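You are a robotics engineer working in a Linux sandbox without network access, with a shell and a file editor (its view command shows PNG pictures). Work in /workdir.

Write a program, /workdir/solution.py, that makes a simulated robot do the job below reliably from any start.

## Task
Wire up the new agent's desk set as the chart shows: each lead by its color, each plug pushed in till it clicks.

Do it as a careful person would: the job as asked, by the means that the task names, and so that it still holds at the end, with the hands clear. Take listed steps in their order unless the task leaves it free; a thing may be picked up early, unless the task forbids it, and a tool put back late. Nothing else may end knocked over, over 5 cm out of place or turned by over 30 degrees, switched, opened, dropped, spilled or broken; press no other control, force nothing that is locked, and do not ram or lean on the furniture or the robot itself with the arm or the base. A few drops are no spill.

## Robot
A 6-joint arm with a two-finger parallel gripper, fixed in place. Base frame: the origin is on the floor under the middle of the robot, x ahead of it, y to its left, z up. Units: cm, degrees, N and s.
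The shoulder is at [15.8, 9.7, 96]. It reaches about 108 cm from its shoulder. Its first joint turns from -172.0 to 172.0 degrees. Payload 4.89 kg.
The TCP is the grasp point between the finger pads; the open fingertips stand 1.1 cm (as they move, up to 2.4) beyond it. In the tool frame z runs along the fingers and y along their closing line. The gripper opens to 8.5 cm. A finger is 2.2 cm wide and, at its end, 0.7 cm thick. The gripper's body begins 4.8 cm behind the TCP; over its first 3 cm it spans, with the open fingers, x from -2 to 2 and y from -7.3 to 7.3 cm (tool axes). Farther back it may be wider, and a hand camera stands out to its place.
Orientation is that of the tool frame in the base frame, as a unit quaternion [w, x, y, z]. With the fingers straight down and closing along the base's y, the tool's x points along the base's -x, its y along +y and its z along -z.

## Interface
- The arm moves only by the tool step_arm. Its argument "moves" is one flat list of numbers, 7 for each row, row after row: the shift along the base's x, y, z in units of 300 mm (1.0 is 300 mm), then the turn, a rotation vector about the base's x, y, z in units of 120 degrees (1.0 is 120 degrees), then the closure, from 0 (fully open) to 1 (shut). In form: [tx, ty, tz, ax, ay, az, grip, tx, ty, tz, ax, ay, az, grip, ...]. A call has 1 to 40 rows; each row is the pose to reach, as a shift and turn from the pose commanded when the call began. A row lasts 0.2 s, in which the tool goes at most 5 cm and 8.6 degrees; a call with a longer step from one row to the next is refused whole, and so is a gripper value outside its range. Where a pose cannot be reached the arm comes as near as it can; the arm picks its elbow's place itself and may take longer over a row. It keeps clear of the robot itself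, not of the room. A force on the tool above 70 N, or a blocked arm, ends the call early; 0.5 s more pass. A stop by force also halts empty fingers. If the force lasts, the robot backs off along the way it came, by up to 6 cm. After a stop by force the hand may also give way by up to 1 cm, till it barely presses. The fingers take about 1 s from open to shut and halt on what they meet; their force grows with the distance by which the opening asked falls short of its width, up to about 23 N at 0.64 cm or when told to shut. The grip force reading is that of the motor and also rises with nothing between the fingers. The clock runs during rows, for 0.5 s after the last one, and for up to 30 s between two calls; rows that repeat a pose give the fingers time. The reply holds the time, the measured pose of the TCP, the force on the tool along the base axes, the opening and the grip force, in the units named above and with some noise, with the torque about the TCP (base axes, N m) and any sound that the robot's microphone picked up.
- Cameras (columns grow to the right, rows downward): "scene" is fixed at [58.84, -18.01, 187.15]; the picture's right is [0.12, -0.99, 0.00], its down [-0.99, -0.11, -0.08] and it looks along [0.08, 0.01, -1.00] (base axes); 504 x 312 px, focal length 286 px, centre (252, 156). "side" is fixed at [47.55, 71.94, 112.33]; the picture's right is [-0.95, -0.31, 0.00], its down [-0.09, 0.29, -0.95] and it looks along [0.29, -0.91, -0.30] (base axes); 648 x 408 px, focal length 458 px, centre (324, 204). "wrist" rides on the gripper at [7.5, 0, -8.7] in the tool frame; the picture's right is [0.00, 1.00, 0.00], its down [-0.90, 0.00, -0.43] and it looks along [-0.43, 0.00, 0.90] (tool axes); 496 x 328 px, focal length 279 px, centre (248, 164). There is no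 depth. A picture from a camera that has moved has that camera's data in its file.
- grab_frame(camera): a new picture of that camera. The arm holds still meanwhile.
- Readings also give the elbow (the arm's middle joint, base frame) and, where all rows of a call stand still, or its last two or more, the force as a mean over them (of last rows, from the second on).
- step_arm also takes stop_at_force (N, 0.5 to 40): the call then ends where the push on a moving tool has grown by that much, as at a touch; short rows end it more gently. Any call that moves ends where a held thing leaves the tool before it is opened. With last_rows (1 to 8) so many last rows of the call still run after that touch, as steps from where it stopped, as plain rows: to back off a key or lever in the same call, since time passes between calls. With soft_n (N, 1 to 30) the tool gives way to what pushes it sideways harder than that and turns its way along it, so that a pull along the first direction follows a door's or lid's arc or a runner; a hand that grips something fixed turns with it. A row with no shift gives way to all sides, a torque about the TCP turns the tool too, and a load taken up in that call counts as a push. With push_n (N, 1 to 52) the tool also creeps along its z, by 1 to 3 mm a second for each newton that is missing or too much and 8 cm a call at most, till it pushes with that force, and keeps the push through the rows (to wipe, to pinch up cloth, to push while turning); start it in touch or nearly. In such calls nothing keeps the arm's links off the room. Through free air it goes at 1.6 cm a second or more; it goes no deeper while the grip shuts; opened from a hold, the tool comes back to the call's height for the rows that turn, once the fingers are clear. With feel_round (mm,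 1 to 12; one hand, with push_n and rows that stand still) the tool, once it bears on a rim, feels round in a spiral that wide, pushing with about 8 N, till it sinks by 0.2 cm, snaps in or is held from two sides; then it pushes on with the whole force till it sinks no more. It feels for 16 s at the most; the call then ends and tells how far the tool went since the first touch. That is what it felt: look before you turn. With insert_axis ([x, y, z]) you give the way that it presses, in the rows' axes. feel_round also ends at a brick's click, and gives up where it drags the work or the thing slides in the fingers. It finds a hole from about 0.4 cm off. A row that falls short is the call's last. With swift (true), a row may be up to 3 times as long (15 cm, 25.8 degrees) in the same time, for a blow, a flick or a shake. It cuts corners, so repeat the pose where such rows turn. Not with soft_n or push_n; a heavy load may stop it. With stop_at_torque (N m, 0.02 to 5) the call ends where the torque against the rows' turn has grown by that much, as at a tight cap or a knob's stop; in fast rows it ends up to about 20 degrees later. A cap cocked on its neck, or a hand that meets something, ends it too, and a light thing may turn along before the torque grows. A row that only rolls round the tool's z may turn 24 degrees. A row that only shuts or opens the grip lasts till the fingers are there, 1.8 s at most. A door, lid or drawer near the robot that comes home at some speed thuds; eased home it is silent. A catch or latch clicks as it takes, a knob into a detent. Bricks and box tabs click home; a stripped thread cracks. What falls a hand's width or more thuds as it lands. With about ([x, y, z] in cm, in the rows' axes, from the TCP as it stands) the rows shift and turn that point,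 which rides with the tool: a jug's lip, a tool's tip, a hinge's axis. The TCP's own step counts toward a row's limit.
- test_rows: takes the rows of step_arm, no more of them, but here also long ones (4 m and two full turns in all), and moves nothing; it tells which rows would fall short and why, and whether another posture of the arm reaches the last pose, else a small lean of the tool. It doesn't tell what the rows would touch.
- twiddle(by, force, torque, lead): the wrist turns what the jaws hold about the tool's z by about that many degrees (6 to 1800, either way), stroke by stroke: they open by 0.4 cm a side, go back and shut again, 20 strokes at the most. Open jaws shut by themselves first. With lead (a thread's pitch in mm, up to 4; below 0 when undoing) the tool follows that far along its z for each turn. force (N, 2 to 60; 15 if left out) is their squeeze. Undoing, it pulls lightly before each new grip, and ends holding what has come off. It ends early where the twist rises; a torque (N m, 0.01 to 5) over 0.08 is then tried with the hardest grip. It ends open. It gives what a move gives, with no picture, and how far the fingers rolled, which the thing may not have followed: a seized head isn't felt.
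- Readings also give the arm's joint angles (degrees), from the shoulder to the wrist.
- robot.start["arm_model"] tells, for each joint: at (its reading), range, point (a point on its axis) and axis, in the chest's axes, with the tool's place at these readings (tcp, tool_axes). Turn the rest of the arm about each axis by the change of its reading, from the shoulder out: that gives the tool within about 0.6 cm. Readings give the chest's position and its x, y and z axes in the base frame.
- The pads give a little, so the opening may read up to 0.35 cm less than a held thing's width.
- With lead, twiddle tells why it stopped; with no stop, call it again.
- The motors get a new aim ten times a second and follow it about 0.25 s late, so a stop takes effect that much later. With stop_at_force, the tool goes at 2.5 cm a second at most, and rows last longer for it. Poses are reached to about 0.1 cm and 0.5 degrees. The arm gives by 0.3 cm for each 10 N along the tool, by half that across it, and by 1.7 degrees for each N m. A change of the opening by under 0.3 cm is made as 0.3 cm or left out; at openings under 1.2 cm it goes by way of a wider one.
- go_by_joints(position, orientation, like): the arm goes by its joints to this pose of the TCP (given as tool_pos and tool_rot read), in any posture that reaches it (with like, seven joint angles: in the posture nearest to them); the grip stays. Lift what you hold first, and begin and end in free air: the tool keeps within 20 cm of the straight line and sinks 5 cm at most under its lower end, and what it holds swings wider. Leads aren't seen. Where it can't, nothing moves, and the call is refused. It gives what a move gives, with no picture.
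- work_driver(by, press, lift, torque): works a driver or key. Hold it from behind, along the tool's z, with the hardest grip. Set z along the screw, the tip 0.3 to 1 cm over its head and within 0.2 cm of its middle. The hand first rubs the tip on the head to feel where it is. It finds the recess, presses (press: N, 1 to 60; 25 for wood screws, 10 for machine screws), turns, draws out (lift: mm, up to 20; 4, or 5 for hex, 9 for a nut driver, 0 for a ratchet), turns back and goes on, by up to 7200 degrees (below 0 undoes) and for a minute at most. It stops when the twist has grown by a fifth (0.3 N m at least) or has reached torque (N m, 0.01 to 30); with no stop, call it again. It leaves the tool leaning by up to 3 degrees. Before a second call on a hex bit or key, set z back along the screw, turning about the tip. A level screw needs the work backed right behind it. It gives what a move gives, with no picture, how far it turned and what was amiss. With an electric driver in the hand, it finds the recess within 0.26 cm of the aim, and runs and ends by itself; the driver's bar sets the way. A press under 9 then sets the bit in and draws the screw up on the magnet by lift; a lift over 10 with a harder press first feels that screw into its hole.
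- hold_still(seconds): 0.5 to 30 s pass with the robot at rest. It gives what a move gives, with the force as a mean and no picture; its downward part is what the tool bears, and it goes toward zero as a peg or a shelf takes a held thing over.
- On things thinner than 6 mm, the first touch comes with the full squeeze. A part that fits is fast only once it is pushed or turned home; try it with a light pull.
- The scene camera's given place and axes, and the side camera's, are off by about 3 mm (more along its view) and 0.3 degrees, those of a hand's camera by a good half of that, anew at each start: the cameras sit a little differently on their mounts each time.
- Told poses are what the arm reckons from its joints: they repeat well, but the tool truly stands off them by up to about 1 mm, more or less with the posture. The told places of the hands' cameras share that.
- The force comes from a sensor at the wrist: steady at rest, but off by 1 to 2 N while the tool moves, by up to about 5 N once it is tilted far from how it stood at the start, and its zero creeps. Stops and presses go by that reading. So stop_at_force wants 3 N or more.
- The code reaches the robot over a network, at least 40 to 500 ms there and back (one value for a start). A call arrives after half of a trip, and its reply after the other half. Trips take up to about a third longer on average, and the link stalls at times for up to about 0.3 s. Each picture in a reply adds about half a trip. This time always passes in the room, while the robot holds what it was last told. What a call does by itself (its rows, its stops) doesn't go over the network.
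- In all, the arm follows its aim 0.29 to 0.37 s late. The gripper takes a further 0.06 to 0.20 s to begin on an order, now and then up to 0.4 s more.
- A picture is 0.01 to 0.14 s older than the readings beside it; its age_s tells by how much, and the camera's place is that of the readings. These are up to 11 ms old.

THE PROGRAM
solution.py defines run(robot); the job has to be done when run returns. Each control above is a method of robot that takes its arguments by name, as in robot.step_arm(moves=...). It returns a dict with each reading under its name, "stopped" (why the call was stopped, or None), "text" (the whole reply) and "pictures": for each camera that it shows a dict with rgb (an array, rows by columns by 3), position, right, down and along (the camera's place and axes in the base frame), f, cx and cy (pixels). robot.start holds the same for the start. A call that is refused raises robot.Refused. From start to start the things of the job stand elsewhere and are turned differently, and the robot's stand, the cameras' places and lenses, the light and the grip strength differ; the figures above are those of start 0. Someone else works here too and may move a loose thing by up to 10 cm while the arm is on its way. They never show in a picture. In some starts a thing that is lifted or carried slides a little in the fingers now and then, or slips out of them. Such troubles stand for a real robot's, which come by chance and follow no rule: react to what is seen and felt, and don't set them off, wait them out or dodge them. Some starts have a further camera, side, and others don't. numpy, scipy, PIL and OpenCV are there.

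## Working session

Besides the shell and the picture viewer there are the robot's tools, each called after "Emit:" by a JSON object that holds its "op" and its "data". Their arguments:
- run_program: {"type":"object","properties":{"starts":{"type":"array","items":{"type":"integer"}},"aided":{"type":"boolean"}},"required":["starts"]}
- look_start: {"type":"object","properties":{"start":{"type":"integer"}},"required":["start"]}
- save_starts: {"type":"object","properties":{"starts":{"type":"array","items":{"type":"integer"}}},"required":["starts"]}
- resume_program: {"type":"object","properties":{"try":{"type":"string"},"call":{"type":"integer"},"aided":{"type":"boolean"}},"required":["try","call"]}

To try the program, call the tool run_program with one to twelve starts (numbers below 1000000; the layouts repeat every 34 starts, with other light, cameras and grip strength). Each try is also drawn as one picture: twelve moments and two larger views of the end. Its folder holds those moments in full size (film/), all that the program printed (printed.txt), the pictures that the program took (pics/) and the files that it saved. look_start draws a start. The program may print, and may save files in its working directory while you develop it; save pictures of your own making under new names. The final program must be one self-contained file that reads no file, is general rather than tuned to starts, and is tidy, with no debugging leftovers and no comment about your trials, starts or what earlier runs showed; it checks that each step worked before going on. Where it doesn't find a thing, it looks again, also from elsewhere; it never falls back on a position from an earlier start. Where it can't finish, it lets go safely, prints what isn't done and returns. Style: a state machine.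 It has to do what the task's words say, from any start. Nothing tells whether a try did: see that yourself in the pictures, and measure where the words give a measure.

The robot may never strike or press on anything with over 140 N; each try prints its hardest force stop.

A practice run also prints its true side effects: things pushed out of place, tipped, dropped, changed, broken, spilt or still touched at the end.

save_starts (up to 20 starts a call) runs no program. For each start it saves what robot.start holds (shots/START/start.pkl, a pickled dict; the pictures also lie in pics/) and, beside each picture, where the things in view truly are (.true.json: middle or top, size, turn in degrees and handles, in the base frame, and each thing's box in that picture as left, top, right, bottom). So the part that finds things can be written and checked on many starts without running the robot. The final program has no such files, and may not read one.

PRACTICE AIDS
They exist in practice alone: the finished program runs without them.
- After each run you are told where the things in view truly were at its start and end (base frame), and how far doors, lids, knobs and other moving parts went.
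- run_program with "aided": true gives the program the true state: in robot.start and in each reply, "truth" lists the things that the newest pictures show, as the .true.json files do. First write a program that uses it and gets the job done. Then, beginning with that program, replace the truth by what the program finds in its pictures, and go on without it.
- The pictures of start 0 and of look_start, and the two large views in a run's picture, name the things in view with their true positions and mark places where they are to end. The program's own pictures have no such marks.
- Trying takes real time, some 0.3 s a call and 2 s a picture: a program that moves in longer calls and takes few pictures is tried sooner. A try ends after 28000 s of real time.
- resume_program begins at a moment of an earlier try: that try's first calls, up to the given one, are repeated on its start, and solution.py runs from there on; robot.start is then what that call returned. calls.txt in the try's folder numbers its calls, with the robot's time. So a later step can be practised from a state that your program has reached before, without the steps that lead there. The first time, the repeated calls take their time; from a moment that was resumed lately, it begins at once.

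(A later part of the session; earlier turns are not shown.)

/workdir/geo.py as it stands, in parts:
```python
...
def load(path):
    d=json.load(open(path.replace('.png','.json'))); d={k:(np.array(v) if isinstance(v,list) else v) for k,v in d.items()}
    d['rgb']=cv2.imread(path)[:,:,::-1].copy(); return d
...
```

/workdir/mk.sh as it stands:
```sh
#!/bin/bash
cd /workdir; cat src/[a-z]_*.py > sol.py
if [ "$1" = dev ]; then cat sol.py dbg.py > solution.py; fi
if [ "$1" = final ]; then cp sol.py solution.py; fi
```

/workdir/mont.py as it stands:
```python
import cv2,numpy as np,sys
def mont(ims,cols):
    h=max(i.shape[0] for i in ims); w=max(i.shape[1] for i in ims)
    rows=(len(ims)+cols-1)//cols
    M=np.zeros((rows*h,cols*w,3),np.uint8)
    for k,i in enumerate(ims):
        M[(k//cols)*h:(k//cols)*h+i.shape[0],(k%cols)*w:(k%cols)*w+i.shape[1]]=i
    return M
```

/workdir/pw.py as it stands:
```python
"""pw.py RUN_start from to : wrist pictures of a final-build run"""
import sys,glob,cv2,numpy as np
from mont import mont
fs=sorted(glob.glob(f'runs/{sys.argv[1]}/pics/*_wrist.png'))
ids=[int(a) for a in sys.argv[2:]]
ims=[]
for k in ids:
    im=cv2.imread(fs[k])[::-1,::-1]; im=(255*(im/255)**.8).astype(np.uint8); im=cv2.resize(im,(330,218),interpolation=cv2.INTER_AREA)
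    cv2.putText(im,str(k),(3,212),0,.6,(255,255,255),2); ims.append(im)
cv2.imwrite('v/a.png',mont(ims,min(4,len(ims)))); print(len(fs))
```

View /workdir/v/a.png

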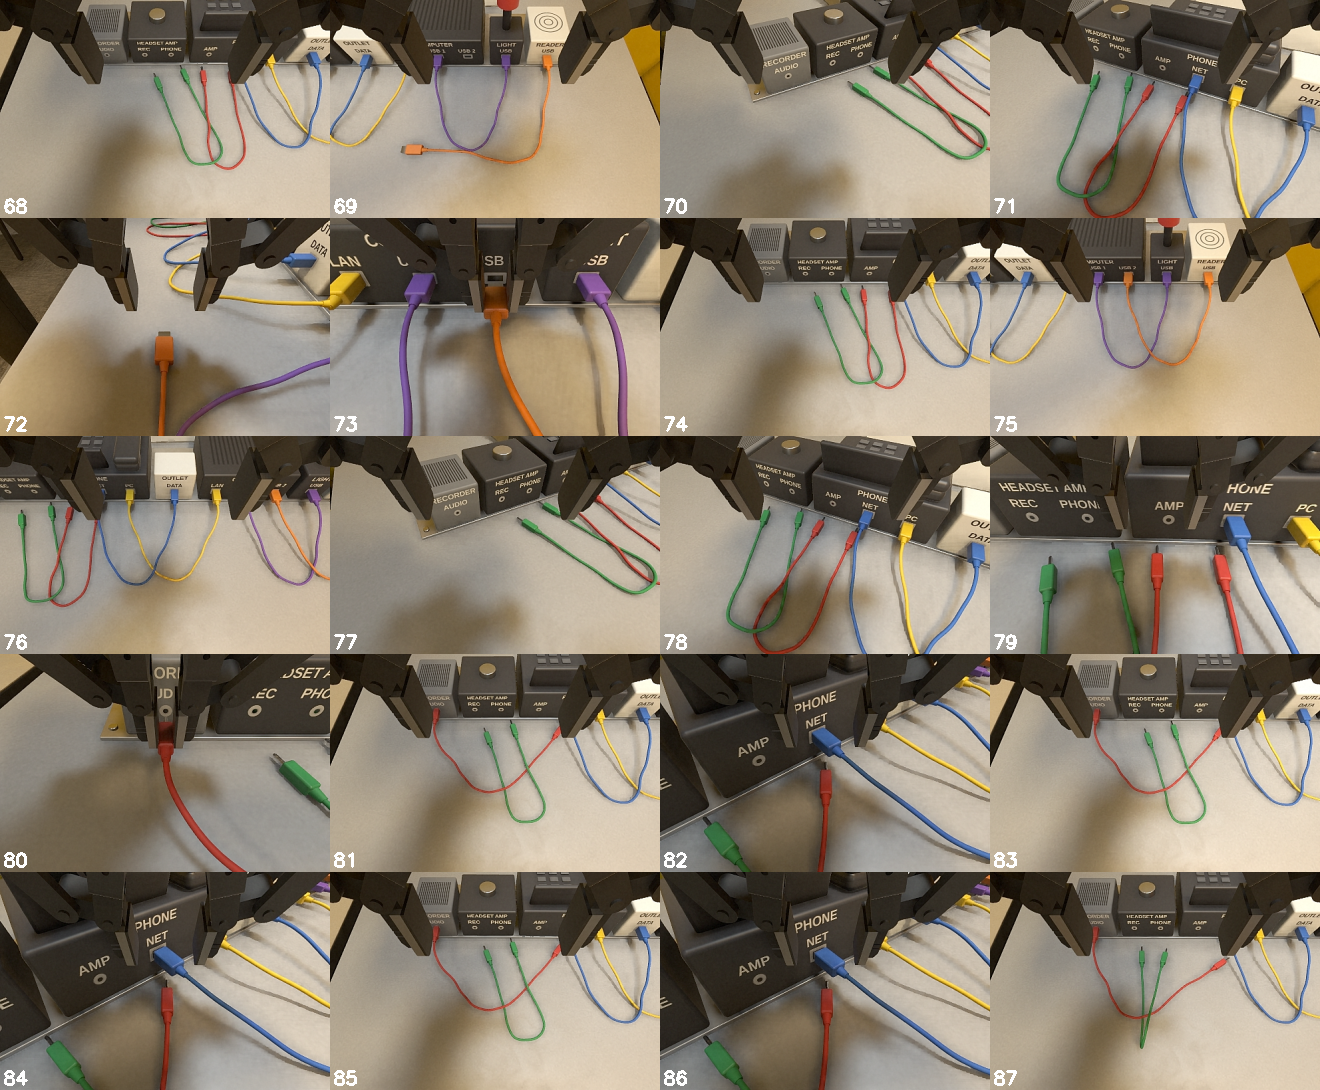

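```bash
cd /workdir && cat > endv.py <<'E'
"""endv.py RUN start ... : the last wrist pictures (end check) at the two orange ports, and the end view"""
import sys,cv2,numpy as np
from mont import mont
ims=[]
for s in sys.argv[2:]:
    im=cv2.imread(f'runs/{sys.argv[1]}_start{s}/film.png')[700:1000,657:1262].copy()
    cv2.putText(im,s,(3,20),0,.7,(0,0,0),2); ims.append(im)
cv2.imwrite('v/b.png',mont(ims,2))
E
python endv.py 017 56239 630992 643962 650555; python - <<'E'
import glob,json,numpy as np
for s in (56239,):
    fs=sorted(glob.glob(f'/workdir/runs/017_start{s}/pics/*_wrist.json'))
    print([(i,round(json.load(open(f))['position'][1]),round(json.load(open(f))['position'][2])) for i,f in enumerate(fs) if json.load(open(f))['position'][1]<-62])
E
```

```text
[(7, -65, 90), (27, -67, 88), (33, -64, 85), (38, -72, 80), (42, -70, 86), (43, -72, 80), (85, -64, 89), (86, -72, 86)]
```

View /workdir/v/b.png

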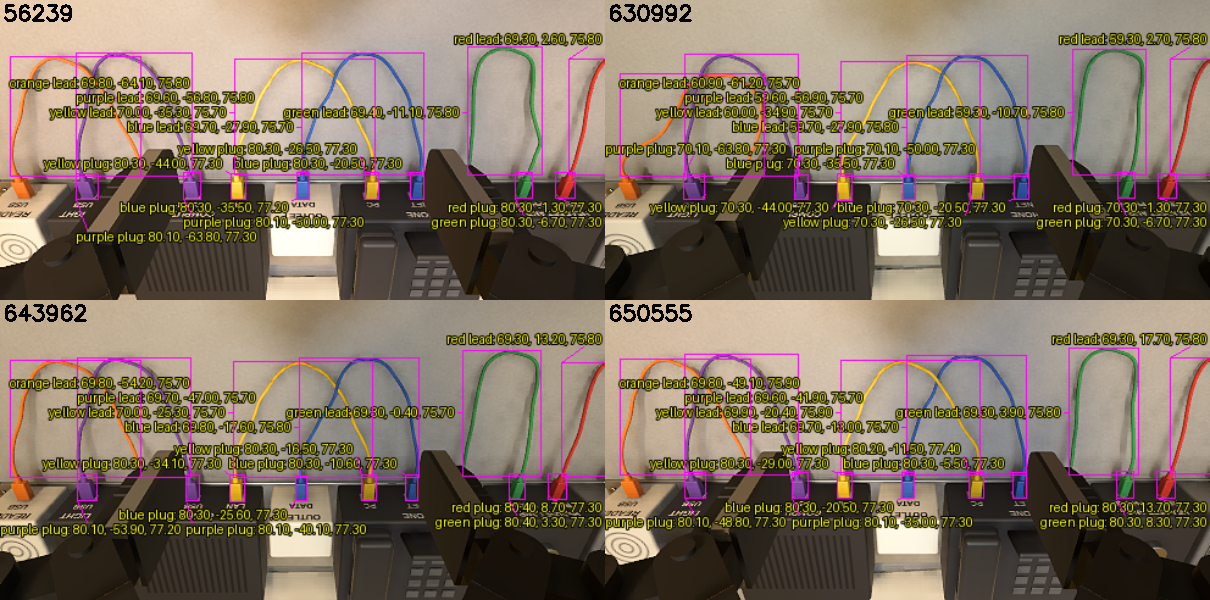

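```bash
cd /workdir && cat > orv.py <<'E'
"""orv.py RUN : for each try the last close-ups of the two orange ports"""
import sys,glob,json,cv2,numpy as np
from mont import mont
ims=[]
for d in sorted(glob.glob(f'runs/{sys.argv[1]}_start*')):
    fs=sorted(glob.glob(d+'/pics/*_wrist.json')); P=np.array([json.load(open(f))['position'] for f in fs])
    last=range(len(fs)-16,len(fs)); low=[i for i in last if P[i,2]<95]
    y0=min(P[i,1] for i in low)
    for y in (y0+16.2,y0):
        i=[i for i in low if abs(P[i,1]-y)<1.0][-1]
        im=cv2.imread(fs[i][:-4]+'png')[::-1,::-1]; im=(255*(im/255)**.8).astype(np.uint8)
        im=cv2.resize(im[40:220,178:318],(160,206),interpolation=cv2.INTER_CUBIC); cv2.putText(im,d.split('start')[1],(3,200),0,.5,(255,255,255),1); ims.append(im)
cv2.imwrite('v/b.png',mont(ims,8))
E
python orv.py 017
```

```text
(no output)
```

View /workdir/v/b.png

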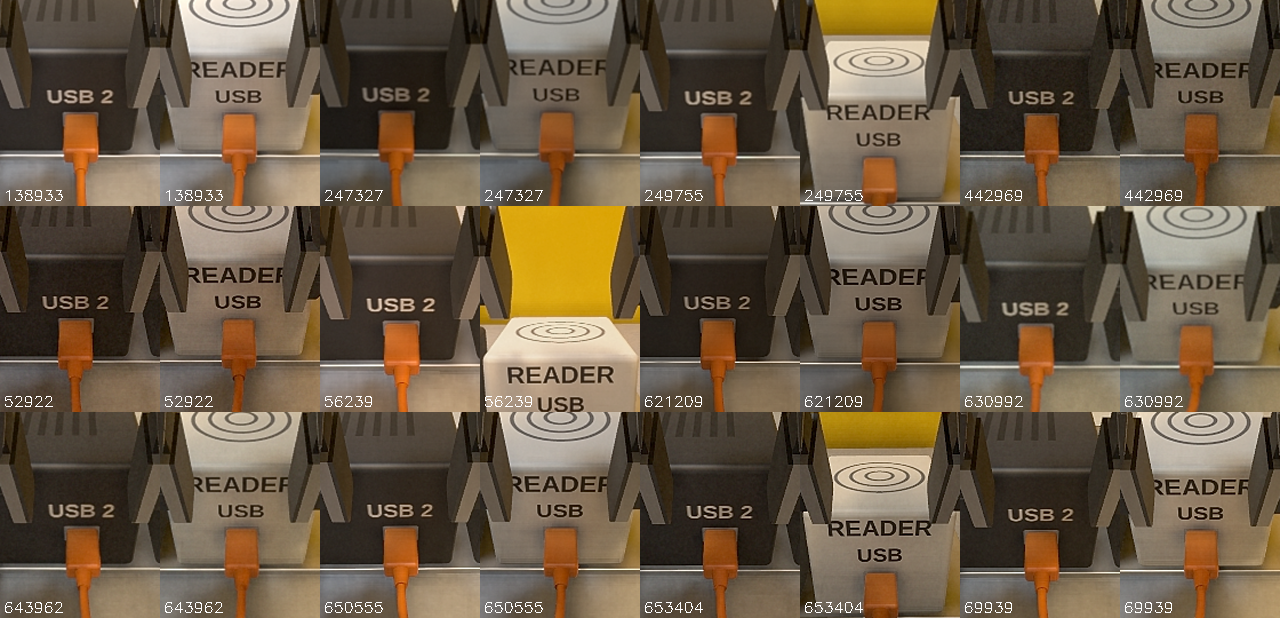

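```bash
cd /workdir && python pw.py 017_start56239 33 37 38 39 41 42 43 44 && cp v/a.png v/b.png; awk '/grab_frame/{n++} n>=38 && n<=39' runs/017_start56239/calls.txt | tr '\n' ';' | cut -c1-900; echo; grep grab_frame runs/017_start643962/calls.txt | awk '{if($1-p>9)printf "%d:%s(%d)+%d ", NR,$1,$2,$1-p; p=$1}'
```

```text
87
197 300.9 s grab_frame;198 302.3 s step_arm;199 304.8 s step_arm;200 305.7 s step_arm;201 306.8 s step_arm;202 309.7 s step_arm;203 310.9 s step_arm;204 312.6 s step_arm;205 313.8 s step_arm;206 315.9 s step_arm;207 317.0 s step_arm;208 319.3 s step_arm;209 320.4 s step_arm;210 321.5 s step_arm;211 324.1 s step_arm;212 325.0 s step_arm;213 326.1 s step_arm;214 327.3 s step_arm;215 328.4 s step_arm;216 331.3 s step_arm;217 332.4 s step_arm;218 334.3 s step_arm;219 335.4 s step_arm;220 337.6 s step_arm;221 338.7 s step_arm;222 341.1 s step_arm;223 342.3 s step_arm;224 344.9 s step_arm;225 345.9 s step_arm;226 347.0 s step_arm;227 349.4 s step_arm;228 350.3 s step_arm;229 351.4 s step_arm;230 354.1 s step_arm;231 355.0 s step_arm;232 356.2 s step_arm;233 357.3 s step_arm;234 358.4 s step_arm;235 361.2 s step_arm;236 362.3 s step_arm;237 364.2 s step_arm;238 365.3 s step_arm;239 367.5 s step

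8:34(26)+15 11:50(57)+10 30:155(256)+15 34:176(287)+12 38:196(316)+11 42:220(362)+15 47:298(506)+60 52:339(579)+23 55:355(608)+10 57:368(634)+10 65:418(732)+11 75:484(864)+15 78:506(907)+10 82:537(963)+10 85:559(1006)+10 87:577(1039)+15 92:609(1101)+10 98:629(1131)+10 
```

View /workdir/v/b.png

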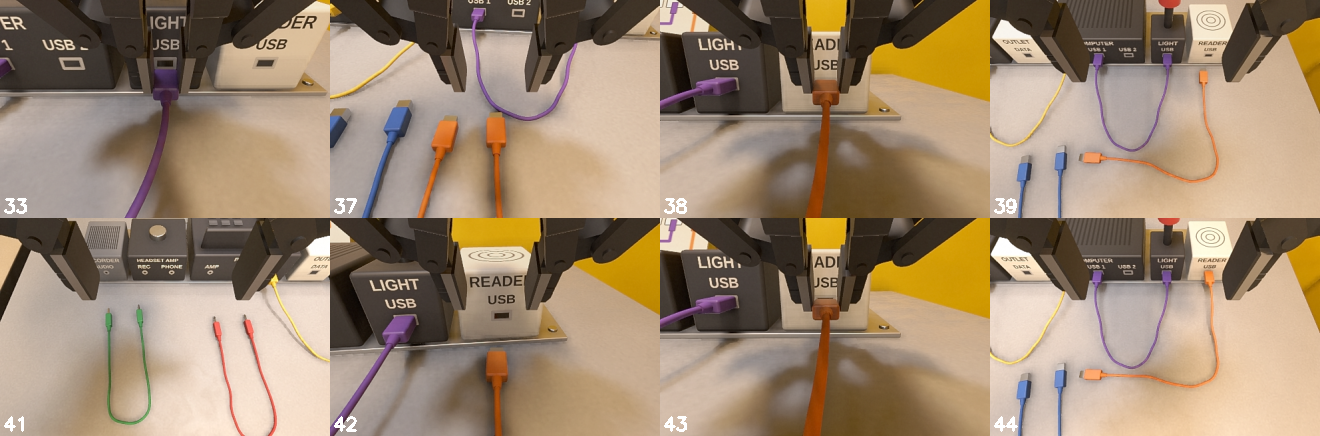

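```bash
cd /workdir && ./mk.sh dev && python -c "
import random
random.seed(11)
print([l+34*random.randrange(30,20000) for l in (1,1,21,21,14,13,19,31,3,2)])"
```

```text
[505003, 624649, 519813, 504411, 566794, 655431, 212587, 206751, 571339, 531048]
```

Emit:
{"op": "run_program", "data": {"starts": [56239,643962,505003,624649,519813,504411,566794,655431,212587,206751,571339,531048]}}

```text
start 56239: the program ran to its end; ended at 757 s after 454 calls; force stops 0; side effects: none; picture: runs/018_start56239/film.png
truly, at the start (base frame, cm): red lead middle [59.3, -19.0, 74.3]; red plug middle [70.3, -15.2, 74.5], turned -86.0 degrees; red plug middle [70.7, -21.2, 74.5], turned -86.0 degrees; green lead middle [61.6, 1.0, 74.3]; green plug middle [72.2, 5.5, 74.5], turned -82.0 degrees; green plug middle [73.1, -0.4, 74.5], turned -82.0 degrees; blue lead middle [57.0, -44.5, 74.3]; blue plug middle [66.9, -38.5, 74.6], turned -74.0 degrees; blue plug middle [68.6, -44.2, 74.6], turned -74.0 degrees; yellow lead middle [62.1, -30.4, 74.3]; yellow plug middle [73.5, -28.2, 74.6], turned -94.0 degrees; yellow plug middle [73.0, -34.2, 74.6], turned -94.0 degrees; purple lead middle [52.9, -69.7, 74.3]; purple plug middle [60.9, -61.7, 74.5], turned -61.0 degrees; purple plug middle [63.9, -66.9, 74.5], turned -61.0 degrees; orange lead middle [58.1, -53.7, 74.3]
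truly, at the end (base frame, cm): red lead middle [69.3, 2.6, 75.8]; red plug middle [80.3, 6.5, 77.3], turned -90.0 degrees; red plug middle [80.3, -1.3, 77.3], turned -90.0 degrees; green lead middle [69.4, -11.2, 75.7]; green plug middle [80.3, -6.7, 77.3], turned -90.0 degrees; green plug middle [80.3, -14.5, 77.3], turned -90.0 degrees; blue lead middle [69.7, -27.9, 75.8]; blue plug middle [80.3, -20.5, 77.3], turned -90.0 degrees; blue plug middle [80.3, -35.5, 77.3], turned -90.0 degrees; yellow lead middle [70.0, -35.3, 75.7]; yellow plug middle [80.3, -26.5, 77.3], turned -90.0 degrees; yellow plug middle [80.3, -44.0, 77.3], turned -90.0 degrees; purple lead middle [69.6, -56.9, 75.8]; purple plug middle [80.1, -50.0, 77.3], turned -90.0 degrees; purple plug middle [80.1, -63.8, 77.3], turned -90.0 degrees; orange lead middle [69.8, -64.1, 75.9]
                                                                                                                                                                                                                                                                                                                                                                                                                                                                                                                                                                                                                                                                                                                                                                                                                                                                                                                                                                                                                                                                                                                                                                                                                                                                                                                                                                                                                                                                                                                                                                                         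                                                                                                                                                                                                                                                                                                                                                                                                                                                                                                                                                                                                                                                                                                                                                                                                                                                        
SUMMARY t=757 plugged 12 {'make_room': 3, 'inspect': 13, 'grasp': 13, 'draw_out': 1, 'carry': 12, 'find_hole': 12, 'regrip': 2, 'lay_down': 1} []

start 643962: the program ran to its end; ended at 1347 s after 755 calls; force stops 0; side effects: none; picture: runs/018_start643962/film.png
truly, at the start (base frame, cm): red lead middle [62.1, 2.8, 74.3]; red plug middle [73.7, 3.1, 74.5], turned -104.0 degrees; red plug middle [72.3, -2.8, 74.5], turned -104.0 degrees; green lead middle [63.2, 22.9, 74.3]; green plug middle [74.4, 20.0, 74.5], turned -119.0 degrees; green plug middle [71.5, 14.7, 74.5], turned -119.0 degrees; blue lead middle [54.9, -29.1, 74.3]; blue plug middle [65.1, -23.6, 74.7], turned -77.0 degrees; blue plug middle [66.5, -29.5, 74.6], turned -77.0 degrees; yellow lead middle [65.6, -23.9, 74.3]; yellow plug middle [72.9, -14.9, 74.6], turned -54.0 degrees; yellow plug middle [76.4, -19.8, 74.6], turned -54.0 degrees; purple lead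 middle [55.4, -58.6, 74.3]; purple plug middle [63.3, -50.5, 74.5], turned -60.0 degrees; purple plug middle [66.3, -55.7, 74.5], turned -60.0 degrees; orange lead middle [60.4, -37.0, 74.3]
truly, at the end (base frame, cm): red lead middle [69.3, 13.0, 75.8]; red plug middle [80.4, 16.5, 77.3], turned -90.0 degrees; red plug middle [80.4, 8.7, 77.3], turned -90.0 degrees; green lead middle [69.3, -0.6, 75.8]; green plug middle [80.4, 3.3, 77.3], turned -90.0 degrees; green plug middle [80.3, -4.5, 77.3], turned -90.0 degrees; blue lead middle [69.7, -18.0, 75.7]; blue plug middle [80.3, -10.6, 77.3], turned -90.0 degrees; blue plug middle [80.3, -25.5, 77.3], turned -90.0 degrees; yellow lead middle [70.0, -25.4, 75.8]; yellow plug middle [80.3, -16.5, 77.3], turned -90.0 degrees; yellow plug middle [80.3, -34.0, 77.3], turned -90.0 degrees; purple lead middle [68.8, -46.6, 75.2]; purple plug middle [80.1, -40.0, 77.3], turned -90.0 degrees; purple plug middle [78.2, -53.9, 74.8], turned -96.0 degrees; orange lead middle [69.8, -54.5, 75.7]
                                                                                                                                                                                                                                                                                                                                                                                                                                                                                                                                                                                                                                                                                                                                                                                                                                                                                                                                                                                                                                                                                                                                                                                                                                                                                                                                                                                           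                                                                                                                                                                                                                                                                                                                                                                                                                                                                                                                                                                                                                                                                                                                                                                                                                                                                                                                                                                                                                                       
SUMMARY t=1347 plugged 11 {'make_room': 3, 'inspect': 21, 'grasp': 21, 'draw_out': 1, 'carry': 20, 'find_hole': 23, 'regrip': 8, 'lay_down': 2, 'recover': 8} []

start 505003: the program ran to its end; ended at 896 s after 555 calls; force stops 0; side effects: none; picture: runs/018_start505003/film.png
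truly, at the start (base frame, cm): red lead middle [61.9, -6.4, 74.4]; red plug middle [73.1, -3.5, 74.6], turned -88.0 degrees; red plug middle [73.1, -9.4, 74.5], turned -91.0 degrees; green lead middle [62.0, -0.6, 74.4]; green plug middle [71.5, 6.1, 74.5], turned -70.0 degrees; green plug middle [73.6, 0.5, 74.5], turned -71.0 degrees; blue lead middle [49.0, -32.4, 74.4]; blue plug middle [58.4, -25.5, 74.6], turned -70.0 degrees; blue plug middle [60.5, -31.3, 74.8], turned -69.0 degrees; yellow lead middle [55.4, -22.3, 74.3]; yellow plug middle [63.4, -14.2, 74.6], turned -57.0 degrees; yellow plug middle [66.6, -19.2, 74.6], turned -57.0 degrees; purple lead middle [48.2, -62.0, 74.3]; purple plug middle [55.6, -53.4, 74.5], turned -56.0 degrees; purple plug middle [59.0, -58.4, 74.5], turned -56.0 degrees; orange lead middle [55.9, -34.3, 74.3]
truly, at the end (base frame, cm): red lead middle [64.3, 12.5, 75.7]; red plug middle [75.3, 16.5, 77.3], turned -90.0 degrees; red plug middle [75.3, 8.7, 77.3], turned -90.0 degrees; green lead middle [64.4, -1.3, 75.9]; green plug middle [75.3, -4.5, 77.3], turned 90.0 degrees; green plug middle [75.4, 3.3, 77.3], turned 90.0 degrees; blue lead middle [64.8, -18.2, 75.7]; blue plug middle [75.3, -10.5, 77.3], turned -90.0 degrees; blue plug middle [75.3, -25.5, 77.3], turned -90.0 degrees; yellow lead middle [65.0, -25.1, 75.7]; yellow plug middle [75.3, -16.5, 77.3], turned -90.0 degrees; yellow plug middle [75.3, -34.0, 77.3], turned -90.0 degrees; purple lead middle [64.6, -46.9, 75.8]; purple plug middle [75.1, -40.0, 77.3], turned -90.0 degrees; purple plug middle [75.1, -53.8, 77.3], turned -90.0 degrees; orange lead middle [64.8, -54.1, 75.8]
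                                                                                                                                                                                                                                                                                                                                                                                                                                                                                                                                                                                                                                                                                                                                                                                                                                                                                                                                                                                                                                                                                                                                                                                                                                                                                                                                                                                                                                                                                                                                                                                                                                                                                                                                                                                                                                                                                                                                                                                                                                                                                                                                                                                                                                                                                                                                                                                                                                                 
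SUMMARY t=896 plugged 12 {'make_room': 3, 'inspect': 14, 'grasp': 14, 'draw_out': 2, 'carry': 12, 'find_hole': 12, 'regrip': 2, 'lay_down': 2} []

start 624649: the program ran to its end; ended at 1289 s after 740 calls; force stops 0; side effects: none; picture: runs/018_start624649/film.png
truly, at the start (base frame, cm): red lead middle [61.9, -6.4, 74.4]; red plug middle [73.1, -3.5, 74.6], turned -88.0 degrees; red plug middle [73.1, -9.4, 74.5], turned -91.0 degrees; green lead middle [62.0, -0.6, 74.4]; green plug middle [71.5, 6.1, 74.5], turned -70.0 degrees; green plug middle [73.6, 0.5, 74.5], turned -71.0 degrees; blue lead middle [49.0, -32.4, 74.4]; blue plug middle [58.4, -25.5, 74.6], turned -70.0 degrees; blue plug middle [60.5, -31.3, 74.8], turned -69.0 degrees; yellow lead middle [55.4, -22.3, 74.3]; yellow plug middle [63.4, -14.2, 74.6], turned -57.0 degrees; yellow plug middle [66.6, -19.2, 74.6], turned -57.0 degrees; purple lead middle [48.2, -62.0, 74.3]; purple plug middle [55.6, -53.4, 74.5], turned -56.0 degrees; purple plug middle [59.0, -58.4, 74.5], turned -56.0 degrees; orange lead middle [55.9, -34.3, 74.3]
truly, at the end (base frame, cm): red lead middle [64.3, 12.8, 75.8]; red plug middle [75.3, 16.5, 77.3], turned -90.0 degrees; red plug middle [75.3, 8.7, 77.3], turned -90.0 degrees; green lead middle [65.3, -1.7, 76.3]; green plug middle [75.3, 3.3, 77.3], turned 90.0 degrees; green plug middle [75.3, -4.5, 77.3], turned 90.0 degrees; blue lead middle [64.7, -18.0, 75.7]; blue plug middle [75.3, -10.5, 77.3], turned -90.0 degrees; blue plug middle [75.3, -25.5, 77.3], turned -90.0 degrees; yellow lead middle [65.1, -25.2, 75.7]; yellow plug middle [75.3, -16.5, 77.3], turned -90.0 degrees; yellow plug middle [75.3, -34.0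, 77.3], turned -90.0 degrees; purple lead middle [64.6, -46.9, 75.8]; purple plug middle [75.1, -40.0, 77.3], turned -90.0 degrees; purple plug middle [75.1, -53.8, 77.3], turned -90.0 degrees; orange lead middle [64.8, -54.1, 75.7]
                                                                                                                                                                                                                                                                                                                                                                                                                                                                                                                                                                                                                                                                                                                                                                                                                                                                                                                                                                                                                                                                                                                                                                                                                                                                                                                                                                                                                                                                                                                                                                                                                                                                                                                                                                                                                                                                                                                                                                                                                                                                                                                                                                                                                                                      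                                                                                                                                                                                          
SUMMARY t=1289 plugged 12 {'make_room': 3, 'inspect': 21, 'grasp': 21, 'draw_out': 7, 'carry': 12, 'find_hole': 12, 'regrip': 2, 'lay_down': 7} []

start 519813: the program ran to its end; ended at 806 s after 466 calls; force stops 0; side effects: none; picture: runs/018_start519813/film.png
truly, at the start (base frame, cm): red lead middle [61.6, 1.3, 74.4]; red plug middle [73.7, 3.8, 74.5], turned -92.0 degrees; red plug middle [71.9, -2.0, 74.5], turned -91.0 degrees; green lead middle [50.8, 8.8, 74.3]; green plug middle [62.4, 8.7, 74.5], turned -105.0 degrees; green plug middle [60.8, 3.0, 74.6], turned -108.0 degrees; blue lead middle [62.0, -19.8, 74.3]; blue plug middle [73.3, -22.5, 74.6], turned -119.0 degrees; blue plug middle [70.4, -27.8, 74.6], turned -119.0 degrees; yellow lead middle [57.1, -4.9, 74.4]; yellow plug middle [67.8, -5.8, 74.7], turned -115.0 degrees; yellow plug middle [67.3, -11.7, 74.6], turned -112.0 degrees; purple lead middle [60.6, -57.0, 74.3]; purple plug middle [68.1, -48.4, 74.5], turned -56.0 degrees; purple plug middle [71.4, -53.3, 74.5], turned -56.0 degrees; orange lead middle [54.8, -42.5, 74.3]
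truly, at the end (base frame, cm): red lead middle [65.0, 16.0, 75.4]; red plug middle [75.3, 21.5, 77.3], turned -90.0 degrees; red plug middle [75.3, 13.7, 77.3], turned -90.0 degrees; green lead middle [64.3, 4.6, 75.7]; green plug middle [75.3, 8.3, 77.3], turned -90.0 degrees; green plug middle [75.3, 0.5, 77.3], turned -90.0 degrees; blue lead middle [64.7, -13.0, 75.7]; blue plug middle [75.3, -5.5, 77.3], turned -90.0 degrees; blue plug middle [75.3, -20.5, 77.3], turned -90.0 degrees; yellow lead middle [65.1, -19.9, 76.2]; yellow plug middle [75.3, -11.5, 77.4], turned -90.0 degrees; yellow plug middle [75.3, -29.0, 77.3], turned -91.0 degrees; purple lead middle [64.6, -41.9, 75.8]; purple plug middle [75.1, -35.0, 77.3], turned -90.0 degrees; purple plug middle [75.1, -48.8, 77.3], turned -90.0 degrees; orange lead middle [64.8, -49.1, 75.8]
                                                                                                                                                                                                                                                                                                                                                                                                                                                                                                                                                                                                                                                                                                                                                                                                                                                                                                                                                                                                                                                                                                                                                                                                                                                                                                                                                                                                                                                                                                                                                                                             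                                                                                                                                                                                                                                                                                                                                                                                                                                                                                                                                                                                                                                                                                                                                                                                                                                     
SUMMARY t=806 plugged 12 {'make_room': 3, 'inspect': 15, 'grasp': 15, 'draw_out': 3, 'unthread': 1, 'carry': 12, 'find_hole': 12, 'regrip': 1, 'lay_down': 3} []

start 504411: the program ran to its end; ended at 1129 s after 625 calls; force stops 0; side effects: none; picture: runs/018_start504411/film.png
truly, at the start (base frame, cm): red lead middle [61.6, 1.3, 74.4]; red plug middle [73.7, 3.8, 74.5], turned -92.0 degrees; red plug middle [71.9, -2.0, 74.5], turned -91.0 degrees; green lead middle [50.8, 8.8, 74.3]; green plug middle [62.4, 8.7, 74.5], turned -105.0 degrees; green plug middle [60.8, 3.0, 74.6], turned -108.0 degrees; blue lead middle [62.0, -19.8, 74.3]; blue plug middle [73.3, -22.5, 74.6], turned -119.0 degrees; blue plug middle [70.4, -27.8, 74.6], turned -119.0 degrees; yellow lead middle [57.1, -4.9, 74.4]; yellow plug middle [67.8, -5.8, 74.7], turned -115.0 degrees; yellow plug middle [67.3, -11.7, 74.6], turned -112.0 degrees; purple lead middle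 [60.6, -57.0, 74.3]; purple plug middle [68.1, -48.4, 74.5], turned -56.0 degrees; purple plug middle [71.4, -53.3, 74.5], turned -56.0 degrees; orange lead middle [54.8, -42.5, 74.3]
truly, at the end (base frame, cm): red lead middle [65.0, 16.5, 75.6]; red plug middle [75.3, 21.5, 77.3], turned -90.0 degrees; red plug middle [75.3, 13.7, 77.3], turned -90.0 degrees; green lead middle [64.3, 4.6, 75.7]; green plug middle [75.3, 8.3, 77.3], turned -90.0 degrees; green plug middle [75.3, 0.5, 77.3], turned -90.0 degrees; blue lead middle [64.7, -13.4, 75.6]; blue plug middle [75.3, -5.5, 77.3], turned -90.0 degrees; blue plug middle [75.3, -20.5, 77.3], turned -90.0 degrees; yellow lead middle [61.2, -20.7, 75.1]; yellow plug middle [64.6, -7.0, 74.6], turned -65.0 degrees; yellow plug middle [75.3, -29.0, 77.3], turned -92.0 degrees; purple lead middle [64.6, -41.9, 75.7]; purple plug middle [75.1, -35.0, 77.3], turned -90.0 degrees; purple plug middle [75.1, -48.8, 77.3], turned -90.0 degrees; orange lead middle [64.7, -49.1, 75.8]
                                                                                                                                                                                                                                                                                                                                                                                                                                                                                                                                                                                                                                                                                                                                                                                                                                                                                                                                                                                                                                                                                                                                                                                                                                                                                                                                                                                                     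                                                                                                                                                                                                                                                                                                                                                                                                                                                                                                                                                                                                                                                                                                                                                                                                                                                                                                                                                                                                                            
SUMMARY t=1128 plugged 11 {'make_room': 3, 'inspect': 22, 'grasp': 22, 'draw_out': 3, 'unthread': 1, 'carry': 11, 'find_hole': 11, 'regrip': 3, 'lay_down': 3} []

start 566794: the program ran to its end; ended at 932 s after 607 calls; force stops 0; side effects: none; picture: runs/018_start566794/film.png
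truly, at the start (base frame, cm): red lead middle [58.8, -5.8, 74.3]; red plug middle [68.3, 0.9, 74.5], turned -70.0 degrees; red plug middle [70.4, -4.7, 74.5], turned -70.0 degrees; green lead middle [47.1, 12.8, 74.3]; green plug middle [58.5, 10.9, 74.5], turned -115.0 degrees; green plug middle [56.0, 5.4, 74.5], turned -115.0 degrees; blue lead middle [60.3, -19.4, 74.4]; blue plug middle [70.3, -25.0, 74.7], turned -132.0 degrees; blue plug middle [66.5, -29.2, 74.7], turned -132.0 degrees; yellow lead middle [61.0, -21.3, 74.4]; yellow plug middle [69.7, -13.7, 74.7], turned -64.0 degrees; yellow plug middle [72.3, -19.1, 74.6], turned -65.0 degrees; purple lead middle [53.1, -61.6, 74.3]; purple plug middle [60.2, -52.7, 74.5], turned -54.0 degrees; purple plug middle [63.7, -57.5, 74.5], turned -54.0 degrees; orange lead middle [56.8, -48.5, 74.3]
truly, at the end (base frame, cm): red lead middle [64.3, 12.5, 75.8]; red plug middle [75.4, 16.5, 77.3], turned -90.0 degrees; red plug middle [75.3, 8.7, 77.3], turned -90.0 degrees; green lead middle [64.6, -2.1, 75.8]; green plug middle [75.3, 3.3, 77.3], turned -90.0 degrees; green plug middle [75.3, -4.5, 77.3], turned -90.0 degrees; blue lead middle [64.8, -17.4, 75.8]; blue plug middle [75.3, -10.5, 77.3], turned -90.0 degrees; blue plug middle [75.3, -25.5, 77.3], turned -90.0 degrees; yellow lead middle [65.0, -25.3, 75.7]; yellow plug middle [75.3, -16.5, 77.3], turned -90.0 degrees; yellow plug middle [75.3, -34.0, 77.3], turned -90.0 degrees; purple lead middle [64.6, -46.9, 75.8]; purple plug middle [75.1, -40.0, 77.3], turned -90.0 degrees; purple plug middle [75.1, -53.8, 77.3], turned -90.0 degrees; orange lead middle [64.8, -54.1, 75.7]
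                                                                                                                                                                                                                                                                                                                                                                                                                                                                                                                                                                                                                                                                                                                                                                                                                                                                                                                                                                                                                                                                                                                                                                                                                                                                                                                                                                                                                                                                                                                                                                                                                                                                                                                                                                                                                                                                                                                                                                                                                                                                                                                                                                                                                                                                                                                                                                                                                                                              
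SUMMARY t=932 plugged 12 {'make_room': 5, 'inspect': 15, 'grasp': 15, 'draw_out': 2, 'carry': 12, 'find_hole': 12, 'lay_down': 2} []

start 655431: the program ran to its end; ended at 813 s after 428 calls; force stops 0; side effects: none; picture: runs/018_start655431/film.png
truly, at the start (base frame, cm): red lead middle [61.4, -1.7, 74.3]; red plug middle [70.8, 4.6, 74.5], turned -70.0 degrees; red plug middle [73.2, -0.9, 74.5], turned -75.0 degrees; green lead middle [66.6, 17.1, 74.3]; green plug middle [75.1, 24.9, 74.5], turned -63.0 degrees; green plug middle [77.9, 19.6, 74.5], turned -62.0 degrees; blue lead middle [64.4, -25.7, 74.5]; blue plug middle [75.6, -22.5, 74.6], turned -90.0 degrees; blue plug middle [75.5, -28.5, 74.6], turned -89.0 degrees; yellow lead middle [67.7, -13.3, 74.3]; yellow plug middle [79.6, -11.6, 74.6], turned -92.0 degrees; yellow plug middle [77.9, -16.5, 74.6], turned -91.0 degrees; purple lead middle [57.1, -45.3, 74.3]; purple plug middle [68.5, -45.5, 74.5], turned -107.0 degrees; purple plug middle [66.7, -51.3, 74.5], turned -107.0 degrees; orange lead middle [61.5, -33.2, 74.4]
truly, at the end (base frame, cm): red lead middle [74.3, 17.6, 75.8]; red plug middle [85.3, 21.5, 77.3], turned -90.0 degrees; red plug middle [85.3, 13.7, 77.3], turned -90.0 degrees; green lead middle [74.3, 4.3, 75.8]; green plug middle [85.3, 8.3, 77.3], turned -90.0 degrees; green plug middle [85.3, 0.5, 77.3], turned -90.0 degrees; blue lead middle [74.8, -13.3, 75.6]; blue plug middle [85.3, -5.5, 77.3], turned -90.0 degrees; blue plug middle [85.3, -20.5, 77.3], turned -90.0 degrees; yellow lead middle [75.0, -20.3, 75.7]; yellow plug middle [85.3, -11.5, 77.3], turned -90.0 degrees; yellow plug middle [85.3, -29.0, 77.3], turned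 -90.0 degrees; purple lead middle [74.6, -41.8, 75.8]; purple plug middle [85.1, -35.0, 77.3], turned -90.0 degrees; purple plug middle [85.1, -48.8, 77.3], turned -90.0 degrees; orange lead middle [74.8, -49.0, 75.7]
                                                                                                                                                                                                                                                                                                                                                                                                                                                                                                                                                                                                                                                                                                                                                                                                                                                                                                                                                                                                                                                                                                                                                                                                                                                                                                                                                                                                                                                                                                                                                                                                                                                                                                                                                                                                                                                                                                                                                                                                                                                                                                                                                                                                                                                                     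                                                                                                                                                                          
SUMMARY t=813 plugged 12 {'make_room': 2, 'inspect': 13, 'grasp': 13, 'draw_out': 1, 'unthread': 1, 'carry': 12, 'find_hole': 12, 'lay_down': 1} []

start 212587: the program ran to its end; ended at 775 s after 463 calls; force stops 0; side effects: none; picture: runs/018_start212587/film.png
truly, at the start (base frame, cm): red lead middle [56.2, -14.7, 74.3]; red plug middle [67.0, -10.2, 74.5], turned -82.0 degrees; red plug middle [67.7, -16.2, 74.5], turned -82.0 degrees; green lead middle [41.1, 3.8, 74.2]; green plug middle [52.6, 5.4, 74.5], turned -97.0 degrees; green plug middle [51.8, -0.6, 74.5], turned -97.0 degrees; blue lead middle [44.5, -31.3, 74.3]; blue plug middle [56.0, -29.9, 74.6], turned -98.0 degrees; blue plug middle [55.1, -35.8, 74.6], turned -98.0 degrees; yellow lead middle [52.5, -25.6, 74.3]; yellow plug middle [62.6, -21.7, 74.6], turned -74.0 degrees; yellow plug middle [64.3, -27.5, 74.6], turned -74.0 degrees; purple lead middle [41.6, -53.7, 74.2]; purple plug middle [52.3, -49.7, 74.5], turned -85.0 degrees; purple plug middle [52.8, -55.6, 74.5], turned -85.0 degrees; orange lead middle [54.7, -57.5, 74.4]
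truly, at the end (base frame, cm): red lead middle [59.3, 7.5, 75.8]; red plug middle [70.3, 11.5, 77.3], turned -90.0 degrees; red plug middle [70.3, 3.7, 77.3], turned -90.0 degrees; green lead middle [59.4, -6.4, 75.7]; green plug middle [70.3, -1.7, 77.3], turned -90.0 degrees; green plug middle [70.3, -9.5, 77.3], turned -90.0 degrees; blue lead middle [59.7, -23.0, 75.8]; blue plug middle [70.3, -15.5, 77.3], turned -90.0 degrees; blue plug middle [70.3, -30.5, 77.3], turned -90.0 degrees; yellow lead middle [60.1, -29.3, 75.7]; yellow plug middle [70.3, -21.5, 77.3], turned -90.0 degrees; yellow plug middle [70.3, -39.0, 77.3], turned -90.0 degrees; purple lead middle [59.7, -51.3, 75.8]; purple plug middle [70.1, -45.0, 77.3], turned -90.0 degrees; purple plug middle [70.1, -58.8, 77.3], turned -90.0 degrees; orange lead middle [59.8, -59.1, 75.7]
                                                                                                                                                                                                                                                                                                                                                                                                                                                                                                                                                                                                                                                                                                                                                                                                                                                                                                                                                                                                                                                                                                                                                                                                                                                                                                                                                                                                                                                                                                                                                                                           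                                                                                                                                                                                                                                                                                                                                                                                                                                                                                                                                                                                                                                                                                                                                                                                                                                                                   
SUMMARY t=775 plugged 12 {'make_room': 2, 'inspect': 16, 'grasp': 16, 'draw_out': 2, 'carry': 12, 'find_hole': 12, 'lay_down': 2} []

start 206751: the program ran to its end; ended at 741 s after 466 calls; force stops 0; side effects: none; picture: runs/018_start206751/film.png
truly, at the start (base frame, cm): red lead middle [60.4, -8.5, 74.3]; red plug middle [70.5, -2.7, 74.5], turned -75.0 degrees; red plug middle [72.0, -8.5, 74.5], turned -76.0 degrees; green lead middle [47.2, -1.8, 74.3]; green plug middle [57.8, 3.1, 74.5], turned -80.0 degrees; green plug middle [58.8, -2.9, 74.5], turned -80.0 degrees; blue lead middle [51.9, -26.2, 74.3]; blue plug middle [63.3, -24.2, 74.6], turned -95.0 degrees; blue plug middle [62.8, -30.2, 74.6], turned -95.0 degrees; yellow lead middle [60.7, -15.8, 74.5]; yellow plug middle [71.8, -13.3, 74.6], turned -94.0 degrees; yellow plug middle [71.9, -19.6, 74.6], turned -96.0 degrees; purple lead middle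 [47.8, -60.4, 74.3]; purple plug middle [55.6, -52.1, 74.5], turned -59.0 degrees; purple plug middle [58.7, -57.3, 74.5], turned -59.0 degrees; orange lead middle [56.2, -47.6, 74.3]
truly, at the end (base frame, cm): red lead middle [64.3, 12.6, 75.8]; red plug middle [75.3, 16.5, 77.3], turned -90.0 degrees; red plug middle [75.3, 8.7, 77.3], turned -90.0 degrees; green lead middle [64.3, -0.7, 75.8]; green plug middle [75.3, 3.3, 77.3], turned -90.0 degrees; green plug middle [75.3, -4.5, 77.3], turned -90.0 degrees; blue lead middle [64.7, -17.9, 75.8]; blue plug middle [75.3, -10.5, 77.3], turned -90.0 degrees; blue plug middle [75.3, -25.5, 77.3], turned -90.0 degrees; yellow lead middle [65.0, -25.2, 75.7]; yellow plug middle [75.3, -16.5, 77.3], turned -90.0 degrees; yellow plug middle [75.3, -34.0, 77.3], turned -90.0 degrees; purple lead middle [64.6, -46.9, 75.8]; purple plug middle [75.1, -40.0, 77.3], turned -90.0 degrees; purple plug middle [75.1, -53.8, 77.3], turned -90.0 degrees; orange lead middle [64.8, -53.8, 75.7]
                                                                                                                                                                                                                                                                                                                                                                                                                                                                                                                                                                                                                                                                                                                                                                                                                                                                                                                                                                                                                                                                                                                                                                                                                                                                                                                                                                                                  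                                                                                                                                                                                                                                                                                                                                                                                                                                                                                                                                                                                                                                                                                                                                                                                                                                                                                                                                                                                                                                                            
SUMMARY t=741 plugged 12 {'make_room': 3, 'inspect': 14, 'grasp': 14, 'draw_out': 2, 'carry': 12, 'find_hole': 12, 'lay_down': 2} []

start 571339: the program ran to its end; ended at 677 s after 412 calls; force stops 0; side effects: none; picture: runs/018_start571339/film.png
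truly, at the start (base frame, cm): red lead middle [59.3, -19.0, 74.3]; red plug middle [70.3, -15.2, 74.5], turned -86.0 degrees; red plug middle [70.7, -21.2, 74.5], turned -86.0 degrees; green lead middle [61.6, 1.0, 74.3]; green plug middle [72.2, 5.5, 74.5], turned -82.0 degrees; green plug middle [73.1, -0.4, 74.5], turned -82.0 degrees; blue lead middle [57.0, -44.5, 74.3]; blue plug middle [66.9, -38.5, 74.6], turned -74.0 degrees; blue plug middle [68.6, -44.2, 74.6], turned -74.0 degrees; yellow lead middle [62.1, -30.4, 74.3]; yellow plug middle [73.5, -28.2, 74.6], turned -94.0 degrees; yellow plug middle [73.0, -34.2, 74.6], turned -94.0 degrees; purple lead middle [52.9, -69.7, 74.3]; purple plug middle [60.9, -61.7, 74.5], turned -61.0 degrees; purple plug middle [63.9, -66.9, 74.5], turned -61.0 degrees; orange lead middle [58.1, -53.7, 74.3]
truly, at the end (base frame, cm): red lead middle [69.3, 2.7, 75.8]; red plug middle [80.3, 6.5, 77.3], turned -90.0 degrees; red plug middle [80.3, -1.3, 77.3], turned -90.0 degrees; green lead middle [69.3, -11.2, 75.8]; green plug middle [80.3, -6.7, 77.3], turned -90.0 degrees; green plug middle [80.3, -14.5, 77.3], turned -90.0 degrees; blue lead middle [69.7, -27.9, 75.8]; blue plug middle [80.3, -20.5, 77.3], turned -90.0 degrees; blue plug middle [80.3, -35.5, 77.3], turned -90.0 degrees; yellow lead middle [70.0, -35.3, 75.7]; yellow plug middle [80.3, -26.5, 77.3], turned -90.0 degrees; yellow plug middle [80.3, -44.0, 77.3], turned -90.0 degrees; purple lead middle [69.6, -56.9, 75.8]; purple plug middle [80.1, -50.0, 77.3], turned -90.0 degrees; purple plug middle [80.1, -63.8, 77.3], turned -90.0 degrees; orange lead middle [69.7, -64.1, 75.8]
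                                                                                                                                                                                                                                                                                                                                                                                                                                                                                                                                                                                                                                                                                                                                                                                                                                                                                                                                                                                                                                                                                                                                                                                                                                                                                                                                                                                                                                                                                                                                                                                                                                                                                                                                                                                                                                                                                                                                                                                                                                                                                                                                                                                                                                                                                                                                                                                                                                                                                            
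SUMMARY t=677 plugged 12 {'make_room': 3, 'inspect': 12, 'grasp': 12, 'carry': 12, 'find_hole': 12} []

start 531048: the program ran to its end; ended at 854 s after 479 calls; force stops 0; side effects: none; picture: runs/018_start531048/film.png
truly, at the start (base frame, cm): red lead middle [62.1, 2.9, 74.3]; red plug middle [73.7, 3.1, 74.5], turned -104.0 degrees; red plug middle [72.3, -2.7, 74.5], turned -104.0 degrees; green lead middle [63.2, 22.9, 74.3]; green plug middle [74.4, 20.0, 74.5], turned -119.0 degrees; green plug middle [71.5, 14.8, 74.5], turned -119.0 degrees; blue lead middle [54.9, -29.0, 74.3]; blue plug middle [65.1, -23.6, 74.7], turned -77.0 degrees; blue plug middle [66.5, -29.4, 74.6], turned -77.0 degrees; yellow lead middle [65.6, -23.9, 74.3]; yellow plug middle [72.9, -14.9, 74.6], turned -54.0 degrees; yellow plug middle [76.4, -19.7, 74.6], turned -54.0 degrees; purple lead middle [55.4, -58.6, 74.3]; purple plug middle [63.3, -50.5, 74.5], turned -60.0 degrees; purple plug middle [66.3, -55.7, 74.5], turned -60.0 degrees; orange lead middle [60.4, -36.9, 74.3]
truly, at the end (base frame, cm): red lead middle [69.3, 13.2, 75.8]; red plug middle [80.3, 16.5, 77.3], turned -90.0 degrees; red plug middle [80.3, 8.7, 77.3], turned -90.0 degrees; green lead middle [69.3, -0.6, 75.8]; green plug middle [80.3, 3.3, 77.3], turned -90.0 degrees; green plug middle [80.3, -4.5, 77.3], turned -90.0 degrees; blue lead middle [69.7, -18.0, 75.8]; blue plug middle [80.3, -10.5, 77.3], turned -90.0 degrees; blue plug middle [80.3, -25.5, 77.3], turned -90.0 degrees; yellow lead middle [70.0, -25.5, 75.9]; yellow plug middle [80.3, -16.5, 77.3], turned -90.0 degrees; yellow plug middle [80.3, -34.0, 77.3], turned -90.0 degrees; purple lead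 middle [69.6, -46.9, 75.8]; purple plug middle [80.1, -40.0, 77.3], turned -90.0 degrees; purple plug middle [80.1, -53.8, 77.3], turned -90.0 degrees; orange lead middle [69.8, -54.0, 75.7]
                                                                                                                                                                                                                                                                                                                                                                                                                                                                                                                                                                                                                                                                                                                                                                                                                                                                                                                                                                                                                                                                                                                                                                                                                                                                                                                                                                                                                                                                                                                                                                                                                                                                                                                                                                                                                                                                                                                                                                                                                                                                                                                                                                                                                                                                                                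                                                                                                                                   
SUMMARY t=854 plugged 12 {'make_room': 4, 'inspect': 15, 'grasp': 15, 'draw_out': 1, 'carry': 13, 'find_hole': 14, 'regrip': 2, 'lay_down': 1, 'recover': 1} []
```

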